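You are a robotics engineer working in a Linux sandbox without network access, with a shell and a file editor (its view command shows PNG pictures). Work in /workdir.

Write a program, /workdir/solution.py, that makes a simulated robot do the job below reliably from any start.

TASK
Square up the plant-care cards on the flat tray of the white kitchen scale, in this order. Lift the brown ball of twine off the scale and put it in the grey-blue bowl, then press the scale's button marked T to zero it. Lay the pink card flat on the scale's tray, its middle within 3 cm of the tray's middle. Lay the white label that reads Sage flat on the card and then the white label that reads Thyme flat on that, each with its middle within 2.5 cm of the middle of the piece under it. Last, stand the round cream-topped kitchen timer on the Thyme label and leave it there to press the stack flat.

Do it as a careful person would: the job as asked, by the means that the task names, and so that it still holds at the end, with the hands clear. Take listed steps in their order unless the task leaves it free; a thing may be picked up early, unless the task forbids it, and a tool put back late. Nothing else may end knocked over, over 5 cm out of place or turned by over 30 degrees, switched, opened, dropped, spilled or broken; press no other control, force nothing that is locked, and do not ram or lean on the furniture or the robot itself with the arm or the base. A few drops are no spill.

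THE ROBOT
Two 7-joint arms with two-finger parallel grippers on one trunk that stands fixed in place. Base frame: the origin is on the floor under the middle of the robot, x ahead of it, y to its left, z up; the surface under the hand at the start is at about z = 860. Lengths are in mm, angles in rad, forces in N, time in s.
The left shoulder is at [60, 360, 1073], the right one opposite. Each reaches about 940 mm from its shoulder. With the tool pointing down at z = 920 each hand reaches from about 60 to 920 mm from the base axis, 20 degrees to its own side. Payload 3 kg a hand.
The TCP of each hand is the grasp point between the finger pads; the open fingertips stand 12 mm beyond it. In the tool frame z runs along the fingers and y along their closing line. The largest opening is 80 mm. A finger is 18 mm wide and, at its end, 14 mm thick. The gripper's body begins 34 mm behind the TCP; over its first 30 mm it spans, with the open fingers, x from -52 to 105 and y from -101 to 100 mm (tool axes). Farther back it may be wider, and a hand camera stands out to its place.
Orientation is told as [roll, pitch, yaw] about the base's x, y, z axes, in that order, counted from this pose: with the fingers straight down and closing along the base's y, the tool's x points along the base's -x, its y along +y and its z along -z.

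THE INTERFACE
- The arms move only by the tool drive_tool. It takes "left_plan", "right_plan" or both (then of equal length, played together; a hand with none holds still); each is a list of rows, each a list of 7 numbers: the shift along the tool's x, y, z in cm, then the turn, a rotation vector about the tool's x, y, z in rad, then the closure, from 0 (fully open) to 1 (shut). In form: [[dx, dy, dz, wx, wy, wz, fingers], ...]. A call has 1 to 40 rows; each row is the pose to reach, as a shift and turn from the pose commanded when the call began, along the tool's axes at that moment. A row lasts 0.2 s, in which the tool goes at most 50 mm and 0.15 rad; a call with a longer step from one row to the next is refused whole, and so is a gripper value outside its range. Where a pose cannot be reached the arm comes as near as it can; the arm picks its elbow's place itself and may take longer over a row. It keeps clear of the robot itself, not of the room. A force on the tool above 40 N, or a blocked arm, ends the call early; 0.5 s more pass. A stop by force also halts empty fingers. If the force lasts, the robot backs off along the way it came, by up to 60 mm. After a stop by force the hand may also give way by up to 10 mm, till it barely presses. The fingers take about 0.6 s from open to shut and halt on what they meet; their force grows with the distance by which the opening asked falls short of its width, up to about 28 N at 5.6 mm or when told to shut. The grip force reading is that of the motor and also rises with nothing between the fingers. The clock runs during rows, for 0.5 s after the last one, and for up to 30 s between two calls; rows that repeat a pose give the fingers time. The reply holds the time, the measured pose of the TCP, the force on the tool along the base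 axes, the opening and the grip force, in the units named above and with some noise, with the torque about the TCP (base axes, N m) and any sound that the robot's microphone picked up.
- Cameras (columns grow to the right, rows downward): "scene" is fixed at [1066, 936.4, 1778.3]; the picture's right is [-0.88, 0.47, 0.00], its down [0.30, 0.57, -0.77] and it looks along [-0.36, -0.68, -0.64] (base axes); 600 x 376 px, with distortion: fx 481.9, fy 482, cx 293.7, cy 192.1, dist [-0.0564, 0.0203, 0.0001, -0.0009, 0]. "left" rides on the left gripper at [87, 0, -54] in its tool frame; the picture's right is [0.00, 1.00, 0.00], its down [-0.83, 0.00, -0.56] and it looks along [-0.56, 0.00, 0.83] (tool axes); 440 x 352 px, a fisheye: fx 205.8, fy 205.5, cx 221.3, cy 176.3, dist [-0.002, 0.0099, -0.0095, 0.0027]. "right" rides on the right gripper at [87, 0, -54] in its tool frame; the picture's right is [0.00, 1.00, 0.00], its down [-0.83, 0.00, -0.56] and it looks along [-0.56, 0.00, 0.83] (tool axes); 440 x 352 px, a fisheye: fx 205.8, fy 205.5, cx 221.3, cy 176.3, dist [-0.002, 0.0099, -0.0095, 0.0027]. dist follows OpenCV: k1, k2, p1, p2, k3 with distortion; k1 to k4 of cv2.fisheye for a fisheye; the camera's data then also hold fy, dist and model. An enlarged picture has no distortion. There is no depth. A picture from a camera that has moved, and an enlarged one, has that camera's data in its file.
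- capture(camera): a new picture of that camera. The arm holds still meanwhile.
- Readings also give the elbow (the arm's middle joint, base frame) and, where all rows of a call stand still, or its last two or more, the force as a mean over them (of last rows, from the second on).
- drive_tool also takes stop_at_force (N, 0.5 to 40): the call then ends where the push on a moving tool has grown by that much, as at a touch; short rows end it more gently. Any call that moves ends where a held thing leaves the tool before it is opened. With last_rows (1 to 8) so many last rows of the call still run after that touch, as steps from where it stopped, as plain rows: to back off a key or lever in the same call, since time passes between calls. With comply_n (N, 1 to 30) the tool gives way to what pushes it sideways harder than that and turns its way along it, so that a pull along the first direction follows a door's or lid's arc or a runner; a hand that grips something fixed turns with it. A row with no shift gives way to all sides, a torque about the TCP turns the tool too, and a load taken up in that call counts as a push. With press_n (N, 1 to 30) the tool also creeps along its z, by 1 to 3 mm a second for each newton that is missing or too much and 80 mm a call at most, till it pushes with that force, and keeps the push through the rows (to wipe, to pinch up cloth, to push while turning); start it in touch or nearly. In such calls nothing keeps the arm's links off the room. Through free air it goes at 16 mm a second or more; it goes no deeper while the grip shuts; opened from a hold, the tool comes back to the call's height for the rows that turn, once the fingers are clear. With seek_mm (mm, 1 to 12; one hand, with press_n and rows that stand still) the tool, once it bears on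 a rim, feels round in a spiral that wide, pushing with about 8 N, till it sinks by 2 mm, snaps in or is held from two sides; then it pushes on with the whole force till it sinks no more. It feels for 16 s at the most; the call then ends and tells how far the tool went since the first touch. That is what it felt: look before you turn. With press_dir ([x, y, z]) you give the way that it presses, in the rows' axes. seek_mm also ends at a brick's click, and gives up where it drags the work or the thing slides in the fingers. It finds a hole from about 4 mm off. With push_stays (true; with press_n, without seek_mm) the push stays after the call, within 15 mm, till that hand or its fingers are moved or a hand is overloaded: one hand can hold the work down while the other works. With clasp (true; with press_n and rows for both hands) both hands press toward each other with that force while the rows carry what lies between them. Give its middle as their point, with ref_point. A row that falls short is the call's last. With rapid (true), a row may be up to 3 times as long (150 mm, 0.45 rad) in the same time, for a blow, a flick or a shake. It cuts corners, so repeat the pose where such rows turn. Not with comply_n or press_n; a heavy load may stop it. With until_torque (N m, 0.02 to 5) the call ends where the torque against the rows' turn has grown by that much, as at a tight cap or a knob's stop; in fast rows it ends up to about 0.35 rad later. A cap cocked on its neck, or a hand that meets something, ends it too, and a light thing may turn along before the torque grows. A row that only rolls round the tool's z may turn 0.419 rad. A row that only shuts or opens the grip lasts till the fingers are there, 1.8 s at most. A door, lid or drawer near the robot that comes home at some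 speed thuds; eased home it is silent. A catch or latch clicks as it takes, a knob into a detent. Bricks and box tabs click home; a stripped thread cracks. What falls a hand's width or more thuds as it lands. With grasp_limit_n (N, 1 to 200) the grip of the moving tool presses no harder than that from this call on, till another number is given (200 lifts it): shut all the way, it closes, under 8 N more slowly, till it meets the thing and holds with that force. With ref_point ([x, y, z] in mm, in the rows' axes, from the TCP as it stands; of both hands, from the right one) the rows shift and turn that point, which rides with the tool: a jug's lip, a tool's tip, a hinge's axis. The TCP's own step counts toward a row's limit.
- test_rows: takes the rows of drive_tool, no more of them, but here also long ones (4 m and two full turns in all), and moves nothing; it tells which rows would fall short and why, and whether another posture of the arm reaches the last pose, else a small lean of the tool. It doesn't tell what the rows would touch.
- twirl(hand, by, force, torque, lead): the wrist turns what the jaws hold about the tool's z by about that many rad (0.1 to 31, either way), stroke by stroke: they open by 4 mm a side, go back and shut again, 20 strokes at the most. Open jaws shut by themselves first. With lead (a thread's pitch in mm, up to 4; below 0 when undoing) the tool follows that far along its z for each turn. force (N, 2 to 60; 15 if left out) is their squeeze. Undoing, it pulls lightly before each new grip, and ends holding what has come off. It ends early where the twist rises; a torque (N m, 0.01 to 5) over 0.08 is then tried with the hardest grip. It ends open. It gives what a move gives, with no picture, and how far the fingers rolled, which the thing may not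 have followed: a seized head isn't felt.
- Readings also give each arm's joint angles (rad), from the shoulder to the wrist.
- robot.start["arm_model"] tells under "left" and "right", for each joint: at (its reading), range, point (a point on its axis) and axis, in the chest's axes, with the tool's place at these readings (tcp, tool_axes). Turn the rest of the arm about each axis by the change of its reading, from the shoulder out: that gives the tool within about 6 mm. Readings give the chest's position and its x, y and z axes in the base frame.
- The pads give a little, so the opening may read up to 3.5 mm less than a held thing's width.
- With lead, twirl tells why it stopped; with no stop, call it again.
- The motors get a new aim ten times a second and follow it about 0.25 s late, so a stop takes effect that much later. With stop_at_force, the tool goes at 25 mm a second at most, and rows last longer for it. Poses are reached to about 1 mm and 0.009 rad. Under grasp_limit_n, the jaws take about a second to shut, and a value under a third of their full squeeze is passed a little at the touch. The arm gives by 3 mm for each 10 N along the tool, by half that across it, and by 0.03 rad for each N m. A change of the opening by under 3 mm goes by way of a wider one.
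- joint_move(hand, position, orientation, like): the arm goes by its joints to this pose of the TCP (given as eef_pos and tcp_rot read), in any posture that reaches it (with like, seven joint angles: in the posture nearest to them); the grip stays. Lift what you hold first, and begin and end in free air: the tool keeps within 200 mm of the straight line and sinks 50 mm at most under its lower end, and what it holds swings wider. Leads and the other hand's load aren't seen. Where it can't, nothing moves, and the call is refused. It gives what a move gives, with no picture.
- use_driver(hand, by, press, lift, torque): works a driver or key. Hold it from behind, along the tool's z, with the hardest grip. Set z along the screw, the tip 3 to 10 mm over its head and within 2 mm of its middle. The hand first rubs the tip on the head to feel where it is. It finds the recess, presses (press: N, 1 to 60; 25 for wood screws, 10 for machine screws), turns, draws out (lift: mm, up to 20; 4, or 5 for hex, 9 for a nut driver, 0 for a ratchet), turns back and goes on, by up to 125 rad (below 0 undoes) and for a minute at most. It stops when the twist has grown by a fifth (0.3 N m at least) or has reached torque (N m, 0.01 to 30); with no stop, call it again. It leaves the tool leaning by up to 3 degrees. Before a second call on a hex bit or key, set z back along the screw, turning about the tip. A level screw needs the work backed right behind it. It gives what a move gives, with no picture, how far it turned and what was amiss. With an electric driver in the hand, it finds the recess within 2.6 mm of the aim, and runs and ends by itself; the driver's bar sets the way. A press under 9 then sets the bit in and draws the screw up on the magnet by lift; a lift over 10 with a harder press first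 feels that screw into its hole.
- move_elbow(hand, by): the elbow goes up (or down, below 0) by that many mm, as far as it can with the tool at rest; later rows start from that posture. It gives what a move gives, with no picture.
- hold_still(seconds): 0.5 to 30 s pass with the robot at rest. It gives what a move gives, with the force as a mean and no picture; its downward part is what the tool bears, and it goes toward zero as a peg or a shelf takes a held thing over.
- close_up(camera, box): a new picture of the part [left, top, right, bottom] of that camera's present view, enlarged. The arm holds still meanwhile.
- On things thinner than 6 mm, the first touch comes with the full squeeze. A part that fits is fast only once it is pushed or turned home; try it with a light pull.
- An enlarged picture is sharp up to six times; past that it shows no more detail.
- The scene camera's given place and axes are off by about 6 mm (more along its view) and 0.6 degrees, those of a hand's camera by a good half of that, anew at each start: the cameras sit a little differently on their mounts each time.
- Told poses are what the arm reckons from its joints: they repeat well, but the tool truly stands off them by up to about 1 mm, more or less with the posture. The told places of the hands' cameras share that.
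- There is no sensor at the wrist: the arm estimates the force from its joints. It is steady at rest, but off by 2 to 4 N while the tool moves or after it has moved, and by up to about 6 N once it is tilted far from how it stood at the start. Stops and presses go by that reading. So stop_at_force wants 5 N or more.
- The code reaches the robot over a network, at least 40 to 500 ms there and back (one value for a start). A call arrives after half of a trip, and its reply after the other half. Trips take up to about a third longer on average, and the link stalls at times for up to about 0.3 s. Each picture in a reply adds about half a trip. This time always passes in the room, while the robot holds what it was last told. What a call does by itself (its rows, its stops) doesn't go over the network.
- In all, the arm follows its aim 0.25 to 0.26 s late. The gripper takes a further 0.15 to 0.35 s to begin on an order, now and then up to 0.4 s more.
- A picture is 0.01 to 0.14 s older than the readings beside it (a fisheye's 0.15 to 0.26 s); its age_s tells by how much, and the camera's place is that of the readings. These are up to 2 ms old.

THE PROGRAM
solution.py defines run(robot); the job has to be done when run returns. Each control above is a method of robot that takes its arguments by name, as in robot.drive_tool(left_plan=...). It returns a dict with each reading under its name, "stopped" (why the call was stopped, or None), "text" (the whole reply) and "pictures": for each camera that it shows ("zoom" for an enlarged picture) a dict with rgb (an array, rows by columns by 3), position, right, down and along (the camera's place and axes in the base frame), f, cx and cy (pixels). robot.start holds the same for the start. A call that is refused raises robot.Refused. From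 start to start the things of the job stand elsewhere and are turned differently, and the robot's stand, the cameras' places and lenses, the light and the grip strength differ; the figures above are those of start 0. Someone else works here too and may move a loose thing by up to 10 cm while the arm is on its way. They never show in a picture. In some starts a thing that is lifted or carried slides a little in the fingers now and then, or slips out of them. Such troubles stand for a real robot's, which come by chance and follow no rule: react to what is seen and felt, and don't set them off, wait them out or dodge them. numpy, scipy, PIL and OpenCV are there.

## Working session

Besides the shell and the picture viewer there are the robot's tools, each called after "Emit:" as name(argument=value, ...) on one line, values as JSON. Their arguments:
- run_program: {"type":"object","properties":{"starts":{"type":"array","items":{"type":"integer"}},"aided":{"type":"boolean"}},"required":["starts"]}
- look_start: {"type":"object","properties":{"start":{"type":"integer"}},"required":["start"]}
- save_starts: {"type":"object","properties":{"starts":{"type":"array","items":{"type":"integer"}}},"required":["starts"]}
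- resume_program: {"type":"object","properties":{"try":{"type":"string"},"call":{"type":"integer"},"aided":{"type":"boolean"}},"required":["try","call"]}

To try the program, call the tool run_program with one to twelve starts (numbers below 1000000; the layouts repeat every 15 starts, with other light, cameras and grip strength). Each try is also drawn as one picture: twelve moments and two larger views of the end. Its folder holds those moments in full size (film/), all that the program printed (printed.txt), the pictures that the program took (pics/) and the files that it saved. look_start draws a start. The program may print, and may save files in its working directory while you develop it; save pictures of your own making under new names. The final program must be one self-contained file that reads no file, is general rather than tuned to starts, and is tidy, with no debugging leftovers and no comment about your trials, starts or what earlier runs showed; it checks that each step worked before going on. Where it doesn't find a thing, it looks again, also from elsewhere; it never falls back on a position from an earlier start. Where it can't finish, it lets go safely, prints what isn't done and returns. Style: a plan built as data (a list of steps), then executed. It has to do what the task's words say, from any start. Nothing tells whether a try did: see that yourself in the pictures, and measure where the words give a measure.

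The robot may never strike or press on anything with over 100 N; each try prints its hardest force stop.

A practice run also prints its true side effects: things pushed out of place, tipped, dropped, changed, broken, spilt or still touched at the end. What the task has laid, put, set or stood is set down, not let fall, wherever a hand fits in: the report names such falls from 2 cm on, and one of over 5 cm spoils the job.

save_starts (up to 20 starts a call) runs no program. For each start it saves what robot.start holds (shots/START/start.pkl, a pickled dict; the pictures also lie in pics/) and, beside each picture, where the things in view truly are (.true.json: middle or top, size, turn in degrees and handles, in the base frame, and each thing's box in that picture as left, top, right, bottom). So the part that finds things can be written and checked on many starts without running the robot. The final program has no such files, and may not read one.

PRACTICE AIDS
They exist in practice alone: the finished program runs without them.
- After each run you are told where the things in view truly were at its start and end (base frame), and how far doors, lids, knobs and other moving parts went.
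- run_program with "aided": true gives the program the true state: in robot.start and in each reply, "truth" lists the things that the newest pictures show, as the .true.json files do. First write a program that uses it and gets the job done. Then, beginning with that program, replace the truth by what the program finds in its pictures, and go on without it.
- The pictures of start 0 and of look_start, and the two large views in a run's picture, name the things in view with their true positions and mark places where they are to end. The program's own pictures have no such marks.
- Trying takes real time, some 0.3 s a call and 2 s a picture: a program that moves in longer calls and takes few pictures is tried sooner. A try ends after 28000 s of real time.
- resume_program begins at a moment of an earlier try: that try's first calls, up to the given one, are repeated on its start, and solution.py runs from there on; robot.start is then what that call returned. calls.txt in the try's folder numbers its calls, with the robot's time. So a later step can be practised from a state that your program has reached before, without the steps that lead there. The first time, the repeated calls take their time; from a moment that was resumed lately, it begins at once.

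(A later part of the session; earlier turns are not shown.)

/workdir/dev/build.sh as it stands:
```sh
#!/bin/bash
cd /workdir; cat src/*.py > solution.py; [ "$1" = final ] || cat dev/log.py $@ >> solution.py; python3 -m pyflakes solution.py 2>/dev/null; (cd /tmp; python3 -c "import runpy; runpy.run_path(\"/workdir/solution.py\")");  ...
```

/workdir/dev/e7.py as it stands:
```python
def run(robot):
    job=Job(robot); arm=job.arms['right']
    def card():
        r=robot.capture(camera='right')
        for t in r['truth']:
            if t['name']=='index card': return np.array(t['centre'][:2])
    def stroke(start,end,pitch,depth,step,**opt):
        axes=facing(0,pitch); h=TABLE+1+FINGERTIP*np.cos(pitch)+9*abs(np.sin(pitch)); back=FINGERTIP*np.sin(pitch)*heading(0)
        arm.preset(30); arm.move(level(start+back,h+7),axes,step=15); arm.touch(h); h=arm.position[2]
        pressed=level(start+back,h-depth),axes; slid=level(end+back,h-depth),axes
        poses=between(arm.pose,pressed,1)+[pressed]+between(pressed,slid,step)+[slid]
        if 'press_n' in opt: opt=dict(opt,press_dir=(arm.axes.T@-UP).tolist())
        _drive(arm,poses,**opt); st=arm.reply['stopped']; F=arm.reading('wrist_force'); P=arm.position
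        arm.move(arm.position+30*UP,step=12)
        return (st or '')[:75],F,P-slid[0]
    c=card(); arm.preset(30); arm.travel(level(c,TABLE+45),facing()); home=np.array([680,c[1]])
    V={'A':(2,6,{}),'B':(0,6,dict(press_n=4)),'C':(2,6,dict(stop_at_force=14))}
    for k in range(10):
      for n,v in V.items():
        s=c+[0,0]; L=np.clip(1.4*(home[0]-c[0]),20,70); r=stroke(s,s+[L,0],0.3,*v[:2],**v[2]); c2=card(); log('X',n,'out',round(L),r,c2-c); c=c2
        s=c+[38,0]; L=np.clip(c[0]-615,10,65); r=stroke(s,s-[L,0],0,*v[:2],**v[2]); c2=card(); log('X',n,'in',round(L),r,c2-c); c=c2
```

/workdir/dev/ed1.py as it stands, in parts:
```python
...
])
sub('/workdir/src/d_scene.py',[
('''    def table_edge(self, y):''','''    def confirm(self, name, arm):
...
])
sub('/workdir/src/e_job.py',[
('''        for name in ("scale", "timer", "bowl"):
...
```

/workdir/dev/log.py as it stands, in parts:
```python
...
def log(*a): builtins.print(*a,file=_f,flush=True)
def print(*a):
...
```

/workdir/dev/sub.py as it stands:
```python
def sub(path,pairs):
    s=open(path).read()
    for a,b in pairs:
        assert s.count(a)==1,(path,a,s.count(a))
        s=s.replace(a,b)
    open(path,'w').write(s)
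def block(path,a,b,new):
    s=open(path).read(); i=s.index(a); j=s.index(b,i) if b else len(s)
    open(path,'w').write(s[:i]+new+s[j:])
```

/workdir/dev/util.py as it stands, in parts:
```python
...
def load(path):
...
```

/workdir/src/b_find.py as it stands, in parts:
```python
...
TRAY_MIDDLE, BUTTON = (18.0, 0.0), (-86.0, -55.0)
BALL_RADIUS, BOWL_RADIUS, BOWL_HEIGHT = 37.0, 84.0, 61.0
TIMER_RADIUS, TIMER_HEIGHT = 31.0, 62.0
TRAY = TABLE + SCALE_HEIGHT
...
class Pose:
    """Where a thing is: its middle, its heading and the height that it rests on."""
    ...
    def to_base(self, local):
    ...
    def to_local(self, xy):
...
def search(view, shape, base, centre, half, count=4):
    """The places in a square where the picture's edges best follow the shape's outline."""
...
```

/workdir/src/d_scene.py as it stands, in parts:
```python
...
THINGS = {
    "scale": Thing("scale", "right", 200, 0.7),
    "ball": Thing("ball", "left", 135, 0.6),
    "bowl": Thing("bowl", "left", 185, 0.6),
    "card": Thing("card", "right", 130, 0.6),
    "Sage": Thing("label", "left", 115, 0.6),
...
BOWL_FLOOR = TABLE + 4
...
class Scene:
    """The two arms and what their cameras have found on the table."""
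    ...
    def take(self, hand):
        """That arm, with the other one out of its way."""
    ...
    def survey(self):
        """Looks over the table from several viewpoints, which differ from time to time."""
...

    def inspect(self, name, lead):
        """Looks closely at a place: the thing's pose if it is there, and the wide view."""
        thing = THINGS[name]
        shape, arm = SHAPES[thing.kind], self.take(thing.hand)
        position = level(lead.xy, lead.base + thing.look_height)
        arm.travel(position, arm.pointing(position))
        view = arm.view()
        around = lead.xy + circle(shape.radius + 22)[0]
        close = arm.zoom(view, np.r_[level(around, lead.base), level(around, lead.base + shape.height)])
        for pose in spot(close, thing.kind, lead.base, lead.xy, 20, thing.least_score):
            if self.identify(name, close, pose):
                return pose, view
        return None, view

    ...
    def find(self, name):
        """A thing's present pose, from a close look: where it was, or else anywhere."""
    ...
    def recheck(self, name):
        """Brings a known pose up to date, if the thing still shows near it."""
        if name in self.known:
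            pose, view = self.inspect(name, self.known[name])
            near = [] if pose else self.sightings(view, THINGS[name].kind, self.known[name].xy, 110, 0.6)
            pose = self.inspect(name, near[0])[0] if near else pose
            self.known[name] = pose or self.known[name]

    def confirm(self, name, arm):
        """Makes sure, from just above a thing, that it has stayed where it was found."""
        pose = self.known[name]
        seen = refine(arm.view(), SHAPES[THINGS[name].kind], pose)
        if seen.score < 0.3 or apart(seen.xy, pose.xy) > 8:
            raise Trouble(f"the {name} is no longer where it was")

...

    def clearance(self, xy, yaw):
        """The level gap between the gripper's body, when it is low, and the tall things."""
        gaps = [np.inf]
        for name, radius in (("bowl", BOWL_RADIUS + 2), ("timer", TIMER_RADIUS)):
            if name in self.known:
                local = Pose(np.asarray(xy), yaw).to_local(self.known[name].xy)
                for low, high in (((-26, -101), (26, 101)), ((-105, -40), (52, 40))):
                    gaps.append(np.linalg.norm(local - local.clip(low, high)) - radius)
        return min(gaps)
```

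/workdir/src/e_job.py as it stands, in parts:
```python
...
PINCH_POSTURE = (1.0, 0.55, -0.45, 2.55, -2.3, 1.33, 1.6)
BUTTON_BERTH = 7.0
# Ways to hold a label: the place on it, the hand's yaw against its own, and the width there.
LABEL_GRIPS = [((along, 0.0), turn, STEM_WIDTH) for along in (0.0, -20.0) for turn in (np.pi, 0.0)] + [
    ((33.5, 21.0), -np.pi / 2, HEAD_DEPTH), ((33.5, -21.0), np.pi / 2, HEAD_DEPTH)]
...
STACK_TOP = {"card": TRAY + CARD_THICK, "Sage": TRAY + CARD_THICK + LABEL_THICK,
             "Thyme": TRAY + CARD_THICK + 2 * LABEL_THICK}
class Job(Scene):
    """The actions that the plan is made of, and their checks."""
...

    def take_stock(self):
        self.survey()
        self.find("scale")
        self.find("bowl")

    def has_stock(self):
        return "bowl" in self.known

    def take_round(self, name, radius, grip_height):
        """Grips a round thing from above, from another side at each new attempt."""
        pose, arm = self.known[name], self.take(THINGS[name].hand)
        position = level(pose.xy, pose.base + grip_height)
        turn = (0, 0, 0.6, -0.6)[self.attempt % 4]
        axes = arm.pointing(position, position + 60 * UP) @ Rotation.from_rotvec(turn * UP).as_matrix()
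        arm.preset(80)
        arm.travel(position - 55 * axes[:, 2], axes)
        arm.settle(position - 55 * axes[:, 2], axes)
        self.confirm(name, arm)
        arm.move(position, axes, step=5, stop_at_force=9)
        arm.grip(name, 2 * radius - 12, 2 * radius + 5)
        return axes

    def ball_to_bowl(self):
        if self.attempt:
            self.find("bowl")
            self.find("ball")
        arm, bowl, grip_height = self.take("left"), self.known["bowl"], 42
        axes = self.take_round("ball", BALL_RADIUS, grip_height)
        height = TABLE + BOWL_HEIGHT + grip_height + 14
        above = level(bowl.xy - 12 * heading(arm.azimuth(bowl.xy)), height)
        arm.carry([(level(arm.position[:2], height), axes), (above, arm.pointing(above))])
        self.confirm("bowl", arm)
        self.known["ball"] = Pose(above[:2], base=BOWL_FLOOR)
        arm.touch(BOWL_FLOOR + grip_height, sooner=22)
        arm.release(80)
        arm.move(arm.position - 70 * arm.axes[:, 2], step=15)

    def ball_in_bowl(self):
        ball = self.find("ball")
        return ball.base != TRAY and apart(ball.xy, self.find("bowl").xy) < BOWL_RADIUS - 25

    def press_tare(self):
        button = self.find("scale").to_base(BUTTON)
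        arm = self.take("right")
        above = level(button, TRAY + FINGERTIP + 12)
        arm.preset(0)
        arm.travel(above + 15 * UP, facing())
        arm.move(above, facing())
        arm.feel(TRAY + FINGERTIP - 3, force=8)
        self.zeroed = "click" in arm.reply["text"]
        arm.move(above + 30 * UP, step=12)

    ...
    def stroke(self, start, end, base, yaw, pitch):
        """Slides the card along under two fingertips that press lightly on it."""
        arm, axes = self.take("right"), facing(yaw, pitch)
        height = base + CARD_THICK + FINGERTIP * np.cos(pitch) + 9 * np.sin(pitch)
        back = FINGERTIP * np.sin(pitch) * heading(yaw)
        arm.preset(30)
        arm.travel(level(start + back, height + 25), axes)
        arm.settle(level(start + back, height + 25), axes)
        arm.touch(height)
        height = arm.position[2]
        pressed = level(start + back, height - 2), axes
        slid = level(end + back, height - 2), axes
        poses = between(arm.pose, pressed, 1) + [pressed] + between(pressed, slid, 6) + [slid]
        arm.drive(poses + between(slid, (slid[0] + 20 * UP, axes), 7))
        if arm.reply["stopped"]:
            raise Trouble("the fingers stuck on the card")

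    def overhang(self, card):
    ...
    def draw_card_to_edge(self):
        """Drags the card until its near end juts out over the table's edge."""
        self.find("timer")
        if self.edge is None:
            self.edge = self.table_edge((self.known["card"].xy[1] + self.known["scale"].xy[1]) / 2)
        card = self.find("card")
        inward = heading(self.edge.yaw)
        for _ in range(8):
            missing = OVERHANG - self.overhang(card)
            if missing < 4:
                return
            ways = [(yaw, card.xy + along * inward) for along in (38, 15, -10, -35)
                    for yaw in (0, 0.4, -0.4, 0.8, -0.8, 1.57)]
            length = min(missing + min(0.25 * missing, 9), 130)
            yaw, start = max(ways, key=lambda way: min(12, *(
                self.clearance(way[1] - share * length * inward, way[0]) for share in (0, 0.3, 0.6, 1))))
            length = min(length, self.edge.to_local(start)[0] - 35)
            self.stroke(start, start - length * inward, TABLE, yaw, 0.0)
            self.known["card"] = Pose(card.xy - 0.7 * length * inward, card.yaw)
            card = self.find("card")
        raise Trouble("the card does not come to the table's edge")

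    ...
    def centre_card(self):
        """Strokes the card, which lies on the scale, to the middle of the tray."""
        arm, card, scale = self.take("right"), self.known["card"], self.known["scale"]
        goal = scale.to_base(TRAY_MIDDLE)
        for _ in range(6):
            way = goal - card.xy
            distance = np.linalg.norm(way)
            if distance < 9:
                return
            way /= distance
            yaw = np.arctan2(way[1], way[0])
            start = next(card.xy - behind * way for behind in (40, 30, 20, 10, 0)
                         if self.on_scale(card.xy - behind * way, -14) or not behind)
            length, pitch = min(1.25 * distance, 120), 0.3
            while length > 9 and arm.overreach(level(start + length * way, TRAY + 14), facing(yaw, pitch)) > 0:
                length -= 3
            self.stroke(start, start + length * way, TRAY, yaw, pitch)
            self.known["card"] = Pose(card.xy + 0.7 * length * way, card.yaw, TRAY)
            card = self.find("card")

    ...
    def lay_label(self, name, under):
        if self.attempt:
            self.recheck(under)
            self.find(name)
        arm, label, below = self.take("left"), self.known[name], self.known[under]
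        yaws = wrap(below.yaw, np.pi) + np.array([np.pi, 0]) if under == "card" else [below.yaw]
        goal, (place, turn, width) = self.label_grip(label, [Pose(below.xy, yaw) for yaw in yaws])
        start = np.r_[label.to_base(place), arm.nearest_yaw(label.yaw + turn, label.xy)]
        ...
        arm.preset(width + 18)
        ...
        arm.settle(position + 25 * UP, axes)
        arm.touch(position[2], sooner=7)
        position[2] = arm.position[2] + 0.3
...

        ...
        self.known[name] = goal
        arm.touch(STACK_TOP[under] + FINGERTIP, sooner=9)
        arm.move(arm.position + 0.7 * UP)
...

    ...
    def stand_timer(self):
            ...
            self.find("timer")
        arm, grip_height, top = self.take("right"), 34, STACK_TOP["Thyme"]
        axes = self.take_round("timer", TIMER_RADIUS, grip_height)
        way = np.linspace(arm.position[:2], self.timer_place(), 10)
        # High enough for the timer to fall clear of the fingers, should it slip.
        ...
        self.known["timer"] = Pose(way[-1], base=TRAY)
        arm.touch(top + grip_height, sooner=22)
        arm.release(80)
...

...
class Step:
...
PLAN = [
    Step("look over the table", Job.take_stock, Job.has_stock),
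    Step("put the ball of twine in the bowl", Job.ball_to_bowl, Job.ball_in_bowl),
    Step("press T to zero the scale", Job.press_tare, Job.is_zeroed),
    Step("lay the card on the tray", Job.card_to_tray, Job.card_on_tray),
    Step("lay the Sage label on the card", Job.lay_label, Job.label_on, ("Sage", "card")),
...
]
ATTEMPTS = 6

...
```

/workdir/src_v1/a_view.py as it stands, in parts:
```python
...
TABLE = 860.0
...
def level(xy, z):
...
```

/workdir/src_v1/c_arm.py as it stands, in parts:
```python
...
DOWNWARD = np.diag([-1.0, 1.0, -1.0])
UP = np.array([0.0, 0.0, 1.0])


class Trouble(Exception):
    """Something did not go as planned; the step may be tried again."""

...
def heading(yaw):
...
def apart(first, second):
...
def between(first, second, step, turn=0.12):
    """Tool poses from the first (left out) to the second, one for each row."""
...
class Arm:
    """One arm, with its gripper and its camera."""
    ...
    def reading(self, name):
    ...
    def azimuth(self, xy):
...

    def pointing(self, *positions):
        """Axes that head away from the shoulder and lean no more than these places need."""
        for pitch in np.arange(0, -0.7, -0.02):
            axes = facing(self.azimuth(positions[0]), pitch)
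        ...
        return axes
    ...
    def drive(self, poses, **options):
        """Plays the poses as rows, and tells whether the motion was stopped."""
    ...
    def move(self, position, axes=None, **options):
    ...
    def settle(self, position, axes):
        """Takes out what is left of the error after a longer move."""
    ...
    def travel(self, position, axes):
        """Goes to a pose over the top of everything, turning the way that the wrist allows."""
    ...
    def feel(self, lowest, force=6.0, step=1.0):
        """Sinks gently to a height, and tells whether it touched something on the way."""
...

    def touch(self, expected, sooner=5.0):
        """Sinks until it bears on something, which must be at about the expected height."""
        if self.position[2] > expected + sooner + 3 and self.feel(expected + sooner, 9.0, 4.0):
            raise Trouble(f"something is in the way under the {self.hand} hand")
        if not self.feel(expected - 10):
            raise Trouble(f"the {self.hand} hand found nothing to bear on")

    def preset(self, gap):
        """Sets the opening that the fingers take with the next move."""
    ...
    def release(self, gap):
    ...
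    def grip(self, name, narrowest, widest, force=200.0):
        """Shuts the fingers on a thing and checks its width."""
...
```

Emit:
run_program(starts=[33,34,48], aided=true)

```text
start 33: the program ran to its end; ended at 522 s after 303 calls; force stops 3, the hardest at 40 N; side effects: none; picture: runs/017_start33/film.png
truly, at the start (base frame, mm): ball of twine middle [710.0, -60.0, 913.0], turned -90.0 degrees; soaking bowl middle [799.0, 162.0, 890.0], turned 169.0 degrees; kitchen scale tare button middle [604.0, -115.0, 879.0], slid to -0.0 (shut 0.0, open 2.0); index card middle [633.0, -314.0, 861.0], turned 0.0 degrees; kitchen scale pan top [708.0, -60.0, 878.0], turned -90.0 degrees; sage plant label middle [624.0, 109.0, 861.0], turned 0.0 degrees; thyme plant label middle [676.0, 427.0, 861.0], turned 0.0 degrees; kitchen timer middle [787.0, -213.0, 877.0], turned 93.0 degrees; dial middle [787.0, -213.0, 908.0], turned to 0.0 degrees (shut 0.0, open 355.0); kitchen scale middle [690.0, -60.0, 869.0], turned -90.0 degrees
truly, at the end (base frame, mm): ball of twine middle [710.0, -60.0, 913.0], turned -90.0 degrees; soaking bowl middle [799.0, 162.0, 890.0], turned 169.0 degrees; kitchen scale tare button middle [604.0, -115.0, 879.0], slid to -0.0 (shut 0.0, open 2.0); index card middle [623.0, -319.0, 861.0], turned 14.0 degrees; kitchen scale pan top [708.0, -60.0, 878.0], turned -90.0 degrees; sage plant label middle [624.0, 109.0, 861.0], turned 0.0 degrees; thyme plant label middle [676.0, 427.0, 861.0], turned 0.0 degrees; kitchen timer middle [787.0, -213.0, 877.0], turned 93.0 degrees; dial middle [787.0, -213.0, 908.0], turned to 0.0 degrees (shut 0.0, open 355.0); mini pumpkin middle [911.0, -360.0, 893.0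], turned -166.0 degrees; kitchen scale middle [690.0, -60.0, 869.0], turned -90.0 degrees; mini pumpkin middle [960.0, -190.0, 893.0], turned -27.0 degrees; mini pumpkin middle [1030.0, -309.0, 892.0], turned -125.0 degrees
truly, parts that move: kitchen scale tare button slides from 0 (shut) to 2 (open) mm: -0 at the start, -0 to -0 on the way, -0 at the end; dial turns from 0 (shut) to 355 (open) degrees: 0 at the start, 0 to 0 on the way, 0 at the end

start 34: the program ran to its end; ended at 527 s after 302 calls; force stops 1, the hardest at 40 N; side effects: none; picture: runs/017_start34/film.png
truly, at the start (base frame, mm): ball of twine middle [710.0, -110.0, 913.0], turned -90.0 degrees; soaking bowl middle [802.0, 122.0, 890.0], turned 1.0 degrees; kitchen scale tare button middle [604.0, -165.0, 879.0], slid to -0.0 (shut 0.0, open 2.0); index card middle [669.0, -347.0, 861.0], turned 0.0 degrees; kitchen scale pan top [708.0, -110.0, 878.0], turned -90.0 degrees; sage plant label middle [656.0, 98.0, 861.0], turned 0.0 degrees; thyme plant label middle [631.0, 424.0, 861.0], turned 0.0 degrees; kitchen timer middle [758.0, -244.0, 877.0], turned 11.0 degrees; kitchen scale middle [690.0, -110.0, 869.0], turned -90.0 degrees; dial middle [758.0, -244.0, 908.0], turned to 0.0 degrees (shut 0.0, open 355.0)
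truly, at the end (base frame, mm): ball of twine middle [710.0, -110.0, 913.0], turned -90.0 degrees; soaking bowl middle [802.0, 122.0, 890.0], turned 1.0 degrees; kitchen scale tare button middle [604.0, -165.0, 879.0], slid to -0.0 (shut 0.0, open 2.0); index card middle [623.0, -361.0, 861.0], turned 29.0 degrees; kitchen scale pan top [708.0, -110.0, 878.0], turned -90.0 degrees; sage plant label middle [656.0, 98.0, 861.0], turned 0.0 degrees; thyme plant label middle [631.0, 424.0, 861.0], turned 0.0 degrees; kitchen timer middle [761.0, -243.0, 877.0], turned 11.0 degrees; dial middle [761.0, -243.0, 908.0], turned to 0.2 degrees (shut 0.0, open 355.0); kitchen scale middle [690.0, -110.0, 869.0], turned -90.0 degrees; mini pumpkin middle [911.0, -410.0, 893.0], turned -166.0 degrees; mini pumpkin middle [960.0, -240.0, 893.0], turned -27.0 degrees; mini pumpkin middle [1030.0, -359.0, 892.0], turned -125.0 degrees
truly, parts that move: kitchen scale tare button slides from 0 (shut) to 2 (open) mm: -0 at the start, -0 to -0 on the way, -0 at the end; dial turns from 0 (shut) to 355 (open) degrees: 0 at the start, 0 to 0.2 on the way, 0.2 at the end

start 48: the program ran to its end; ended at 530 s after 302 calls; force stops 2, the hardest at 40 N; side effects: none; picture: runs/017_start48/film.png
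truly, at the start (base frame, mm): ball of twine middle [710.0, -60.0, 913.0], turned -90.0 degrees; soaking bowl middle [799.0, 162.0, 890.0], turned 169.0 degrees; kitchen scale tare button middle [604.0, -115.0, 879.0], slid to -0.0 (shut 0.0, open 2.0); index card middle [633.0, -314.0, 861.0], turned 0.0 degrees; kitchen scale pan top [708.0, -60.0, 878.0], turned -90.0 degrees; sage plant label middle [624.0, 109.0, 861.0], turned 0.0 degrees; thyme plant label middle [676.0, 427.0, 861.0], turned 0.0 degrees; kitchen timer middle [787.0, -213.0, 877.0], turned 92.0 degrees; dial middle [787.0, -213.0, 908.0], turned to 0.0 degrees (shut 0.0, open 355.0); kitchen scale middle [690.0, -60.0, 869.0], turned -90.0 degrees; mini pumpkin middle [911.0, -360.0, 893.0], turned -166.0 degrees; mini pumpkin middle [960.0, -190.0, 893.0], turned -27.0 degrees
truly, at the end (base frame, mm): ball of twine middle [710.0, -60.0, 913.0], turned -90.0 degrees; soaking bowl middle [799.0, 162.0, 890.0], turned 169.0 degrees; kitchen scale tare button middle [604.0, -115.0, 879.0], slid to -0.0 (shut 0.0, open 2.0); index card middle [620.0, -320.0, 861.0], turned 10.0 degrees; kitchen scale pan top [708.0, -60.0, 878.0], turned -90.0 degrees; sage plant label middle [624.0, 109.0, 861.0], turned 0.0 degrees; thyme plant label middle [676.0, 427.0, 861.0], turned 0.0 degrees; kitchen timer middle [787.0, -213.0, 877.0], turned 92.0 degrees; dial middle [787.0, -213.0, 908.0], turned to 0.0 degrees (shut 0.0, open 355.0); mini pumpkin middle [911.0, -360.0, 893.0], turned -166.0 degrees; kitchen scale middle [690.0, -60.0, 869.0], turned -90.0 degrees; mini pumpkin middle [960.0, -190.0, 893.0], turned -27.0 degrees; mini pumpkin middle [1030.0, -309.0, 892.0], turned -125.0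 degrees
truly, parts that move: kitchen scale tare button slides from 0 (shut) to 2 (open) mm: -0 at the start, -0 to -0 on the way, -0 at the end; dial turns from 0 (shut) to 355 (open) degrees: 0 at the start, 0 to 0 on the way, 0 at the end
```

```bash
cd /workdir && cat > dev/an7.py <<'E'
import re,sys,glob,collections,numpy as np
D=collections.defaultdict(list)
for f in sorted(glob.glob(sys.argv[1]+'/log.txt')):
    for l in open(f):
        if not l.startswith('X'): continue
        _,n,d,L=l.split()[:4]; st=re.search(r"\('(.*?)',",l).group(1); a=[np.array(re.findall(r'-?[\d.]+',x),float) for x in re.findall(r'\[(.*?)\]',l)]
        D[n,d].append((float(L),bool(st),abs(a[2][0]),a[0][2],a[1][2]))
        if st: print(f[-15:-8],n,d,L,st[8:75],a)
for k,v in sorted(D.items()):
    v=np.array(v); ok=v[:,1]==0; print(k,len(v),'stops',int(v[:,1].sum()),'L',v[:,0].mean().round(),'follow',np.percentile(v[ok,2]/v[ok,0],[0,50,100]).round(2),'Fz',np.percentile(v[ok,3],[0,50,100]),'dz',np.percentile(v[ok,4],[0,100]))
E
python3 dev/an7.py 'runs/017*'
```

```text
start33 C out 67 in row 8 (right hand): the force on the tool changed by as much as  [array([-1.6,  1.7,  3.5]), array([-54.1,  -0.2,   2. ]), array([9., 0.])]
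start33 C in 26 in row 6 (right hand): the force on the tool changed by as much as  [array([-3.1,  0.4,  3.3]), array([24.3, -0.2,  1.9]), array([-2.,  0.])]
start33 B out 67 in row 6 (right hand): the force on the tool passed its limit at 40 [array([ 0.1,  2. , -0.2]), array([-55. ,   0.3,   0. ]), array([8., 0.])]
start33 C out 70 in row 9 (right hand): the force on the tool changed by as much as  [array([-1.1,  0.9,  3.5]), array([-52.6,  -0.2,   1.8]), array([13.,  0.])]
start33 C in 20 in row 8 (right hand): the force on the tool changed by as much as  [array([-2.2,  0.9,  0.6]), array([9. , 1.1, 2.1]), array([-8.,  0.])]
start33 C out 70 in row 6 (right hand): the force on the tool changed by as much as  [array([0.4, 0.9, 2.4]), array([-64.8,   0. ,   2.2]), array([5., 0.])]
start33 A out 70 in row 12 (right hand): the force on the tool passed its limit at 4 [array([-2.4,  1.3,  1.9]), array([-35.8,  -0.2,   1.9]), array([22., -1.])]
start33 C out 66 in row 8 (right hand): the force on the tool changed by as much as  [array([2.4, 0.2, 2.4]), array([-51.1,  -0.3,   2. ]), array([10.,  0.])]
start33 C out 64 in row 12 (right hand): the force on the tool changed by as much as [array([-1.7,  1.3,  3.3]), array([-30.5,  -0.3,   2.1]), array([24.,  0.])]
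start33 C in 43 in row 10 (right hand): the force on the tool changed by as much as [array([-3.5,  1.6,  3.6]), array([20.1, -0.3,  1.8]), array([-18.,   0.])]
start33 C out 63 in row 7 (right hand): the force on the tool changed by as much as  [array([-1.1,  2.5,  1.9]), array([-53.6,   0. ,   1.9]), array([6., 0.])]
start33 C in 26 in row 6 (right hand): the force on the tool changed by as much as  [array([-2.2,  0.9,  3.3]), array([23.2, -0.1,  1.8]), array([-1.,  1.])]
start33 C out 57 in row 7 (right hand): the force on the tool changed by as much as  [array([0.4, 1.5, 4.1]), array([-49.6,   0.2,   2. ]), array([6., 0.])]
start33 C out 70 in row 6 (right hand): the force on the tool changed by as much as  [array([-0.9,  2. ,  1.4]), array([-69.1,   0. ,   1.9]), array([2., 0.])]
start33 B out 70 in row 15 (right hand): the force on the tool passed its limit at 4 [array([-0.7,  1.1, -0.2]), array([-6.9,  0.3,  0.1]), array([37., -1.])]
start33 C out 70 in row 8 (right hand): the force on the tool changed by as much as  [array([-0.3,  1.4,  3.2]), array([-57.5,  -0.2,   2. ]), array([6., 0.])]
start33 C out 59 in row 7 (right hand): the force on the tool changed by as much as  [array([-1.1,  0.6,  2.5]), array([-55. ,  -0.2,   2. ]), array([4., 0.])]
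start34 C out 56 in row 9 (right hand): the force on the tool changed by as much as  [array([ 2.7, -0.5,  4.3]), array([-38.6,  -0.1,   1.9]), array([10.,  0.])]
start34 C out 56 in row 6 (right hand): the force on the tool changed by as much as  [array([1.1, 0.6, 2. ]), array([-52.2,  -0.6,   2.1]), array([4., 0.])]
start34 B out 67 in row 14 (right hand): the force on the tool passed its limit at 4 [array([0.3, 0.1, 1.7]), array([-9.2,  0.2, -0.1]), array([30.,  0.])]
start34 C out 67 in row 10 (right hand): the force on the tool changed by as much as [array([ 1. , -0.8,  4. ]), array([-40.8,  -0.6,   2.1]), array([14.,  0.])]
start34 C out 69 in row 8 (right hand): the force on the tool changed by as much as  [array([-1.3, -0.5,  4.5]), array([-56.8,  -0.2,   2. ]), array([4., 0.])]
start34 C out 63 in row 6 (right hand): the force on the tool changed by as much as  [array([-0.4, -2.1,  2.7]), array([-58.7,  -0.4,   2. ]), array([2., 0.])]
start34 C out 59 in row 7 (right hand): the force on the tool changed by as much as  [array([ 1.2, -0.7,  4.5]), array([-53.6,   0.5,   1.7]), array([3., 0.])]
start34 C out 70 in row 7 (right hand): the force on the tool changed by as much as  [array([0.5, 0.2, 2.4]), array([-59.8,   0. ,   2.1]), array([6., 0.])]
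start34 C out 59 in row 11 (right hand): the force on the tool changed by as much as [array([ 2. , -0.5,  5.4]), array([-29.9,   0.3,   1.9]), array([17.,  0.])]
start34 C in 40 in row 10 (right hand): the force on the tool changed by as much as [array([-0.4,  0. ,  5. ]), array([15.2,  0.1,  1.9]), array([-17.,   0.])]
start34 C out 48 in row 7 (right hand): the force on the tool changed by as much as  [array([-0.7,  0.4,  4.3]), array([-39.6,  -0.1,   1.9]), array([4., 0.])]
start34 C in 35 in row 11 (right hand): the force on the tool changed by as much as [array([-1. ,  0.6,  4.3]), array([ 1.2, -0.4,  1.9]), array([-23.,  -1.])]
start34 C out 59 in row 8 (right hand): the force on the tool changed by as much as  [array([-0.9,  0.9,  3.2]), array([-45.3,  -0.6,   2. ]), array([9., 0.])]
start48 B out 69 in row 7 (right hand): the force on the tool passed its limit at 40 [array([-1.2,  0.9,  1.3]), array([-49.3,  -0.6,   0. ]), array([14.,  0.])]
start48 C out 70 in row 7 (right hand): the force on the tool changed by as much as  [array([-1.2,  1. ,  4. ]), array([-60.5,  -0.3,   2.1]), array([6., 1.])]
start48 C out 56 in row 7 (right hand): the force on the tool changed by as much as  [array([0.3, 0.3, 3.4]), array([-47.8,  -0.2,   1.9]), array([8., 0.])]
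start48 C out 70 in row 9 (right hand): the force on the tool changed by as much as  [array([-0.2,  2. ,  3.2]), array([-51.5,  -0.7,   1.6]), array([15., -1.])]
start48 B out 70 in row 7 (right hand): the force on the tool passed its limit at 40 [array([-2.8, -0.6,  2.2]), array([-52.4,  -0.1,  -0.1]), array([10.,  0.])]
start48 C out 70 in row 6 (right hand): the force on the tool changed by as much as  [array([-0.4,  0.6,  3. ]), array([-65.5,  -1.4,   1.9]), array([ 3., -1.])]
start48 C out 67 in row 8 (right hand): the force on the tool changed by as much as  [array([-0.1, -0.2,  2.7]), array([-57.4,  -0.8,   2. ]), array([ 5., -1.])]
start48 C in 22 in row 9 (right hand): the force on the tool changed by as much as  [array([-1.9,  0.8,  1.9]), array([ 6.6, -0.4,  1.9]), array([-13.,  -1.])]
start48 C out 67 in row 6 (right hand): the force on the tool changed by as much as  [array([0.4, 0.8, 3.3]), array([-63.3,   0. ,   2. ]), array([2., 1.])]
start48 C out 64 in row 9 (right hand): the force on the tool changed by as much as  [array([-1.4,  0. ,  3.4]), array([-43.8,  -0.7,   2.1]), array([13.,  0.])]
start48 C out 70 in row 6 (right hand): the force on the tool changed by as much as  [array([-0.2,  1.1,  2.8]), array([-66.3,   0.3,   1.9]), array([4., 0.])]
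start48 C out 70 in row 11 (right hand): the force on the tool changed by as much as [array([-3. , -0.2,  3.4]), array([-39.2,  -0.1,   2. ]), array([22.,  0.])]
start48 C out 70 in row 8 (right hand): the force on the tool changed by as much as  [array([-0.9,  0.7,  3.4]), array([-56.6,   0.2,   2.2]), array([8., 0.])]
('A', 'in') 30 stops 0 L 54.0 follow [0.57 0.71 0.75] Fz [4.3 6.3 8.3] dz [1.3 2.2]
('A', 'out') 30 stops 1 L 66.0 follow [0.45 0.65 0.73] Fz [4.8 6.8 8.6] dz [1.7 2.3]
('B', 'in') 30 stops 0 L 48.0 follow [0.28 0.63 0.8 ] Fz [1.1  4.85 7.9 ] dz [-0.6  0.3]
('B', 'out') 30 stops 5 L 68.0 follow [0.33 0.51 0.67] Fz [1.1 4.5 6.5] dz [-0.3  0.2]
('C', 'in') 30 stops 7 L 26.0 follow [0.65 0.72 0.88] Fz [4.  5.8 7.1] dz [1.5 2.2]Traceback (most recent call last):
  File "/workdir/dev/an7.py", line 10, in <module>
    v=np.array(v); ok=v[:,1]==0; print(k,len(v),'stops',int(v[:,1].sum()),'L',v[:,0].mean().round(),'follow',np.percentile(v[ok,2]/v[ok,0],[0,50,100]).round(2),'Fz',np.percentile(v[ok,3],[0,50,100]),'dz',np.percentile(v[ok,4],[0,100]))
                                                                                                             ~~~~~~~~~~~~~^^^^^^^^^^^^^^^^^^^^^^^^^^^^
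    return _quantile_unchecked(
        a, q, axis, out, overwrite_input, method, keepdims, weights)
    return _ureduce(a,
                    func=_quantile_ureduce_func,
    ...<5 lines>...
                    overwrite_input=overwrite_input,
                    method=method)
    r = func(a, **kwargs)
    result = _quantile(arr,
                       quantiles=q,
    ...<2 lines>...
                       out=out,
                       weights=wgt)
    slices_having_nans = np.isnan(arr[-1, ...])
                                  ~~~^^^^^^^^^
IndexError: index -1 is out of bounds for axis 0 with size 0
```

```bash
cd /workdir && python3 - <<'E'
import sys; sys.path.insert(0,'dev')
from sub import *
sub('dev/e7.py',[("V={'A':(2,6,{}),'B':(0,6,dict(press_n=4)),'C':(2,6,dict(stop_at_force=14))}","o=dict(stop_at_force=20); V={'A':(2,5,o),'B':(2,2.5,o),'C':(2,1.25,o),'D':(1.2,2.5,o)}"),("range(10)","range(6)"),("np.array([680,c[1]])","np.array([672,c[1]])")])
sub('dev/an7.py',[("        if st: print","        if 0: print"),("ok=v[:,1]==0;","ok=(v[:,1]==0)|v[:,1].all();")])
E
dev/build.sh dev/e7.py
```

```text
1230 solution.py
```

Emit:
run_program(starts=[33,48], aided=true)

```text
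start 33: the program ran to its end; ended at 570 s after 254 calls; force stops 1, the hardest at 40 N; side effects: none; picture: runs/018_start33/film.png
truly, at the start (base frame, mm): ball of twine middle [710.0, -60.0, 913.0], turned -90.0 degrees; soaking bowl middle [799.0, 162.0, 890.0], turned 169.0 degrees; kitchen scale tare button middle [604.0, -115.0, 879.0], slid to -0.0 (shut 0.0, open 2.0); index card middle [633.0, -314.0, 861.0], turned 0.0 degrees; kitchen scale pan top [708.0, -60.0, 878.0], turned -90.0 degrees; sage plant label middle [624.0, 109.0, 861.0], turned 0.0 degrees; thyme plant label middle [676.0, 427.0, 861.0], turned 0.0 degrees; kitchen timer middle [787.0, -213.0, 877.0], turned 93.0 degrees; dial middle [787.0, -213.0, 908.0], turned to 0.0 degrees (shut 0.0, open 355.0); kitchen scale middle [690.0, -60.0, 869.0], turned -90.0 degrees
truly, at the end (base frame, mm): ball of twine middle [710.0, -60.0, 913.0], turned -90.0 degrees; soaking bowl middle [799.0, 162.0, 890.0], turned 169.0 degrees; kitchen scale tare button middle [604.0, -115.0, 879.0], slid to -0.0 (shut 0.0, open 2.0); index card middle [630.0, -322.0, 861.0], turned 19.0 degrees; kitchen scale pan top [708.0, -60.0, 878.0], turned -90.0 degrees; sage plant label middle [624.0, 109.0, 861.0], turned 0.0 degrees; thyme plant label middle [676.0, 427.0, 861.0], turned 0.0 degrees; kitchen timer middle [787.0, -213.0, 877.0], turned 93.0 degrees; dial middle [787.0, -213.0, 908.0], turned to 0.0 degrees (shut 0.0, open 355.0); mini pumpkin middle [911.0, -360.0, 893.0], turned -166.0 degrees; kitchen scale middle [690.0, -60.0, 869.0], turned -90.0 degrees; mini pumpkin middle [960.0, -190.0, 893.0], turned -27.0 degrees; mini pumpkin middle [1030.0, -309.0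, 892.0], turned -125.0 degrees
truly, parts that move: kitchen scale tare button slides from 0 (shut) to 2 (open) mm: -0 at the start, -0 to -0 on the way, -0 at the end; dial turns from 0 (shut) to 355 (open) degrees: 0 at the start, 0 to 0 on the way, 0 at the end

start 48: the program ran to its end; ended at 567 s after 252 calls; force stops 0; side effects: none; picture: runs/018_start48/film.png
truly, at the start (base frame, mm): ball of twine middle [710.0, -60.0, 913.0], turned -90.0 degrees; soaking bowl middle [799.0, 162.0, 890.0], turned 169.0 degrees; kitchen scale tare button middle [604.0, -115.0, 879.0], slid to -0.0 (shut 0.0, open 2.0); index card middle [633.0, -314.0, 861.0], turned 0.0 degrees; kitchen scale pan top [708.0, -60.0, 878.0], turned -90.0 degrees; sage plant label middle [624.0, 109.0, 861.0], turned 0.0 degrees; thyme plant label middle [676.0, 427.0, 861.0], turned 0.0 degrees; kitchen timer middle [787.0, -213.0, 877.0], turned 92.0 degrees; dial middle [787.0, -213.0, 908.0], turned to 0.0 degrees (shut 0.0, open 355.0); kitchen scale middle [690.0, -60.0, 869.0], turned -90.0 degrees; mini pumpkin middle [911.0, -360.0, 893.0], turned -166.0 degrees; mini pumpkin middle [960.0, -190.0, 893.0], turned -27.0 degrees
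truly, at the end (base frame, mm): ball of twine middle [710.0, -60.0, 913.0], turned -90.0 degrees; soaking bowl middle [799.0, 162.0, 890.0], turned 169.0 degrees; kitchen scale tare button middle [604.0, -115.0, 879.0], slid to -0.0 (shut 0.0, open 2.0); index card middle [629.0, -320.0, 861.0], turned 11.0 degrees; kitchen scale pan top [708.0, -60.0, 878.0], turned -90.0 degrees; sage plant label middle [624.0, 109.0, 861.0], turned 0.0 degrees; thyme plant label middle [676.0, 427.0, 861.0], turned 0.0 degrees; kitchen timer middle [787.0, -213.0, 877.0], turned 92.0 degrees; dial middle [787.0, -213.0, 908.0], turned to 0.0 degrees (shut 0.0, open 355.0); mini pumpkin middle [911.0, -360.0, 893.0], turned -166.0 degrees; kitchen scale middle [690.0, -60.0, 869.0], turned -90.0 degrees; mini pumpkin middle [960.0, -190.0, 893.0], turned -27.0 degrees; mini pumpkin middle [1030.0, -309.0, 892.0], turned -125.0 degrees
truly, parts that move: kitchen scale tare button slides from 0 (shut) to 2 (open) mm: -0 at the start, -0 to -0 on the way, -0 at the end; dial turns from 0 (shut) to 355 (open) degrees: 0 at the start, 0 to 0 on the way, 0 at the end
```

```bash
cd /workdir && python3 dev/an7.py 'runs/018*'
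```

```text
('A', 'in') 12 stops 1 L 38.0 follow [0.68 0.73 0.82] Fz [5.  5.8 7.6] dz [1.8 2.2]
('A', 'out') 12 stops 8 L 57.0 follow [0.63 0.66 0.7 ] Fz [6.   7.65 7.9 ] dz [2.  2.1]
('B', 'in') 12 stops 0 L 47.0 follow [0.75 0.79 0.9 ] Fz [4.3 5.5 6.9] dz [1.8 2.2]
('B', 'out') 12 stops 4 L 63.0 follow [0.68 0.76 0.79] Fz [4.4 7.3 8.3] dz [1.8 2.2]
('C', 'in') 12 stops 1 L 48.0 follow [0.79 0.87 0.9 ] Fz [ 5.2  8.7 10.8] dz [1.8 2.2]
('C', 'out') 12 stops 12 L 65.0 follow [0.19 0.63 0.79] Fz [-0.4  1.7  4. ] dz [1.6 2.2]
('D', 'in') 12 stops 0 L 45.0 follow [0.6  0.66 0.7 ] Fz [2.9  3.65 4.6 ] dz [0.9 1.3]
('D', 'out') 12 stops 1 L 69.0 follow [0.49 0.53 0.63] Fz [1.8 3.7 7.6] dz [0.8 1.4]
```

```bash
cd /workdir
cat > dev/ed2.py <<'E'
from sub import *
sub('/workdir/src/c_arm.py',[
('''    def pointing(self, *positions):
        """Axes that head away from the shoulder and lean no more than these places need."""
''','''    def pointing(self, *positions, turn=0.0):
        """Axes, turned from the line to the shoulder, that lean no more than these places need."""
'''),
('''                break
        return axes
''','''                break
        return axes @ Rotation.from_euler("z", -turn).as_matrix()
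'''),
('''    def touch(self, expected, sooner=5.0):
        """Sinks until it bears on something, which must be at about the expected height."""
        if self.position[2] > expected + sooner + 3 and self.feel(expected + sooner, 9.0, 4.0):
            raise Trouble(f"something is in the way under the {self.hand} hand")
        if not self.feel(expected - 10):
''','''    def touch(self, expected, within=5.0):
        """Sinks until it bears on something, which must be at about the expected height."""
        if self.position[2] > expected + within + 3 and self.feel(expected + within, 9.0, 4.0):
            raise Trouble(f"something is in the way under the {self.hand} hand")
        if not self.feel(expected - within - 5):
'''),
('''UP = np.array([0.0, 0.0, 1.0])
''','''UP = np.array([0.0, 0.0, 1.0])
# The gripper seen from above, as boxes about the TCP, with the camera toward -x.
BODY = (((-26, -101), (26, 101)), ((-105, -40), (52, 40)))
OPEN_FINGERS = (((-11, -64), (11, 64)),)
'''),
])
sub('/workdir/src/d_scene.py',[
('def inspect(self, name, lead):','def inspect(self, name, lead, turn=0.0):'),
('arm.travel(position, arm.pointing(position))','arm.travel(position, arm.pointing(position, turn=turn))'),
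('apart(seen.xy, pose.xy) > 8:','apart(seen.xy, pose.xy) > 12:'),
('''    def clearance(self, xy, yaw):
        """The level gap between the gripper's body, when it is low, and the tall things."""
''','''    def clearance(self, xy, yaw, boxes=BODY, besides=None):
        """The level gap between a part of the gripper, when it is low, and the tall things."""
'''),
('''            if name in self.known:
                local =''','''            if name in self.known and name != besides:
                local ='''),
('for low, high in (((-26, -101), (26, 101)), ((-105, -40), (52, 40))):','for low, high in boxes:'),
])
P='/workdir/src/e_job.py'
block(P,'    def take_stock(self):','    def press_tare(self):','''    def take_stock(self):
        self.survey()
        self.find("scale")

    def has_stock(self):
        return "scale" in self.known

    def take_round(self, name, radius, grip_height):
        """Grips a round thing from above, from another free side at each new attempt.

        Returns the tool's axes and its height over the thing's foot.
        """
        pose, arm = self.known[name], self.take(THINGS[name].hand)
        turns = [turn for turn in ROUND_TURNS
                 if self.clearance(pose.xy, arm.azimuth(pose.xy) + turn, OPEN_FINGERS, name) > 0] or ROUND_TURNS
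        turn = turns[self.attempt % len(turns)]
        if turn:
            pose = self.known[name] = self.inspect(name, pose, turn)[0] or pose
        position = level(pose.xy, pose.base + grip_height)
        axes = arm.pointing(position, position + 60 * UP, turn=turn)
        arm.preset(80)
        arm.travel(position - 55 * axes[:, 2], axes)
        arm.settle(position - 55 * axes[:, 2], axes)
        self.confirm(name, arm)
        arm.drive(between(arm.pose, (position, axes), 4), stop_at_force=7)
        if arm.position[2] > position[2] + 14:
            raise Trouble(f"the fingers do not get down beside the {name}")
        arm.grip(name, 2 * radius - 12, 2 * radius + 6)
        return axes, arm.position[2] - pose.base

    def ball_to_bowl(self):
        arm, bowl = self.take("left"), self.known["bowl"]
        axes, held_at = self.take_round("ball", BALL_RADIUS, 42)
        height = TABLE + BOWL_HEIGHT + held_at + 14
        above = level(bowl.xy - 12 * heading(arm.azimuth(bowl.xy)), height)
        arm.carry([(level(arm.position[:2], height), axes), (above, arm.pointing(above))])
        self.confirm("bowl", arm)
        self.known["ball"] = Pose(above[:2], base=BOWL_FLOOR)
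        arm.touch(BOWL_FLOOR + held_at, within=22)
        arm.release(80)
        arm.move(arm.position - 70 * arm.axes[:, 2], step=15)

    def ball_in_bowl(self):
        bowl, ball = self.find("bowl"), self.find("ball")
        return apart(ball.xy, bowl.xy) < BOWL_RADIUS - 25

''')
sub(P,[
('''        pressed = level(start + back, height - 2), axes
        slid = level(end + back, height - 2), axes
        poses = between(arm.pose, pressed, 1) + [pressed] + between(pressed, slid, 6) + [slid]
        arm.drive(poses + between(slid, (slid[0] + 20 * UP, axes), 7))
        if arm.reply["stopped"]:
            raise Trouble("the fingers stuck on the card")
''','''        pressed, slid = ((level(xy + back, height - 1.6), axes) for xy in (start, end))
        sliding = between(pressed, slid, max(3, apart(start, end) / 34))
        arm.drive([pressed] * 2 + sliding + [slid, (slid[0] + 5 * UP, axes)], stop_at_force=25)
        arm.move(arm.position + 20 * UP, step=10)
'''),
('"""Slides the card along under two fingertips that press lightly on it."""','"""Slides the card along under two lightly pressing fingertips, until they stick."""'),
('arm.touch(position[2], sooner=7)','arm.touch(position[2], within=7)'),
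('FINGERTIP, sooner=9)','FINGERTIP, within=9)'),
('''        arm, grip_height, top = self.take("right"), 34, STACK_TOP["Thyme"]
        axes = self.take_round("timer", TIMER_RADIUS, grip_height)
''','''        arm, top = self.take("right"), STACK_TOP["Thyme"]
        axes, held_at = self.take_round("timer", TIMER_RADIUS, 34)
'''),
('arm.touch(top + grip_height, sooner=22)','arm.touch(top + held_at, within=22)'),
('BUTTON_BERTH = 7.0\n','BUTTON_BERTH = 7.0\nROUND_TURNS = (0.0, 0.8, -0.8, 1.57, 0.4, -0.4, 1.2, -1.2)\n'),
('ATTEMPTS = 6','ATTEMPTS = 8'),
('for _ in range(8):\n            missing','for _ in range(10):\n            missing'),
('for _ in range(6):\n            way','for _ in range(8):\n            way'),
])
E
cd dev && python3 ed2.py && cd .. && cat > dev/drop.py <<'E'

# stress test: lets the load fall at a chosen share of its first carries
import zlib
_rng=np.random.default_rng(zlib.crc32(b'x'))
_carry=Arm.carry; _drops={}
def carry(self,waypoints):
    name=self.load.name
    if _drops.get(name,0)<DROPS.get(name,0):
        _drops[name]=_drops.get(name,0)+1
        poses=[self.pose]
        for w in waypoints: poses+=between(poses[-1],w,8,0.06)
        k=WHERE(name,poses,_job)
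        if k>1: self.drive(poses[1:k])
        w=self.reading('finger_gap'); rest=(poses[k:]+[poses[-1]]*9)[:7]
        rows=self.rows(rest)
        for r in rows[:3]: r[6]=max(0,1-(w+9)/80)
        self.reply=self.robot.drive_tool(**{self.hand+'_plan':rows}); log('DROP',name,'at',poses[k][0],'gap now',self.reading('finger_gap'))
        self.robot.hold_still(seconds=1)
        for t in self.robot.capture(camera='scene')['truth']:
            if name.split()[0].lower() in t['name'] and 'button' not in t['name']: log('   TRUTH',t['name'],t.get('centre'),'tilt',t.get('tilt'),'yaw',t.get('yaw'))
        if self.reading('finger_gap')<self.load.narrowest:
            self.load=None; raise Trouble(f'the {name} slipped out of the fingers')
        log('still held'); waypoints=poses[k+6:] or poses[-1:]
    _carry(self,waypoints)
Arm.carry=carry
_init=Job.__init__
def init(self,robot):
    global _job,_rng
    _init(self,robot); _job=self; _rng=np.random.default_rng(zlib.crc32(robot.start['pictures']['scene']['rgb'].tobytes()))
Job.__init__=init
E
cat > dev/d1.py <<'E'
DROPS={'ball':1,'timer':1}
def WHERE(name,poses,job):
    sc=job.known['scale']; out=np.array([np.max(np.abs(sc.to_local(p[0][:2]))-[110,85]) for p in poses])
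    if name=='ball':
        ok=[k for k,p in enumerate(poses) if out[k]>-45 and apart(p[0],job.known['bowl'].xy)>110] or [8]
    else: ok=[k for k in range(len(poses)) if 0<out[k]<55] or [5]
    return max(1,int(_rng.choice(ok)))
def fake(job): job.known['Thyme']=Pose(job.known['scale'].to_base(TRAY_MIDDLE),0,TRAY); job.recheck=lambda n: n!='Thyme' and Scene.recheck(job,n); job.zeroed=True
STACK_TOP['Thyme']=TRAY
PLAN[2:6]=[Step('fake',fake,Job.is_zeroed)]
E
dev/build.sh dev/drop.py dev/d1.py
```

```text
1255 solution.py
```

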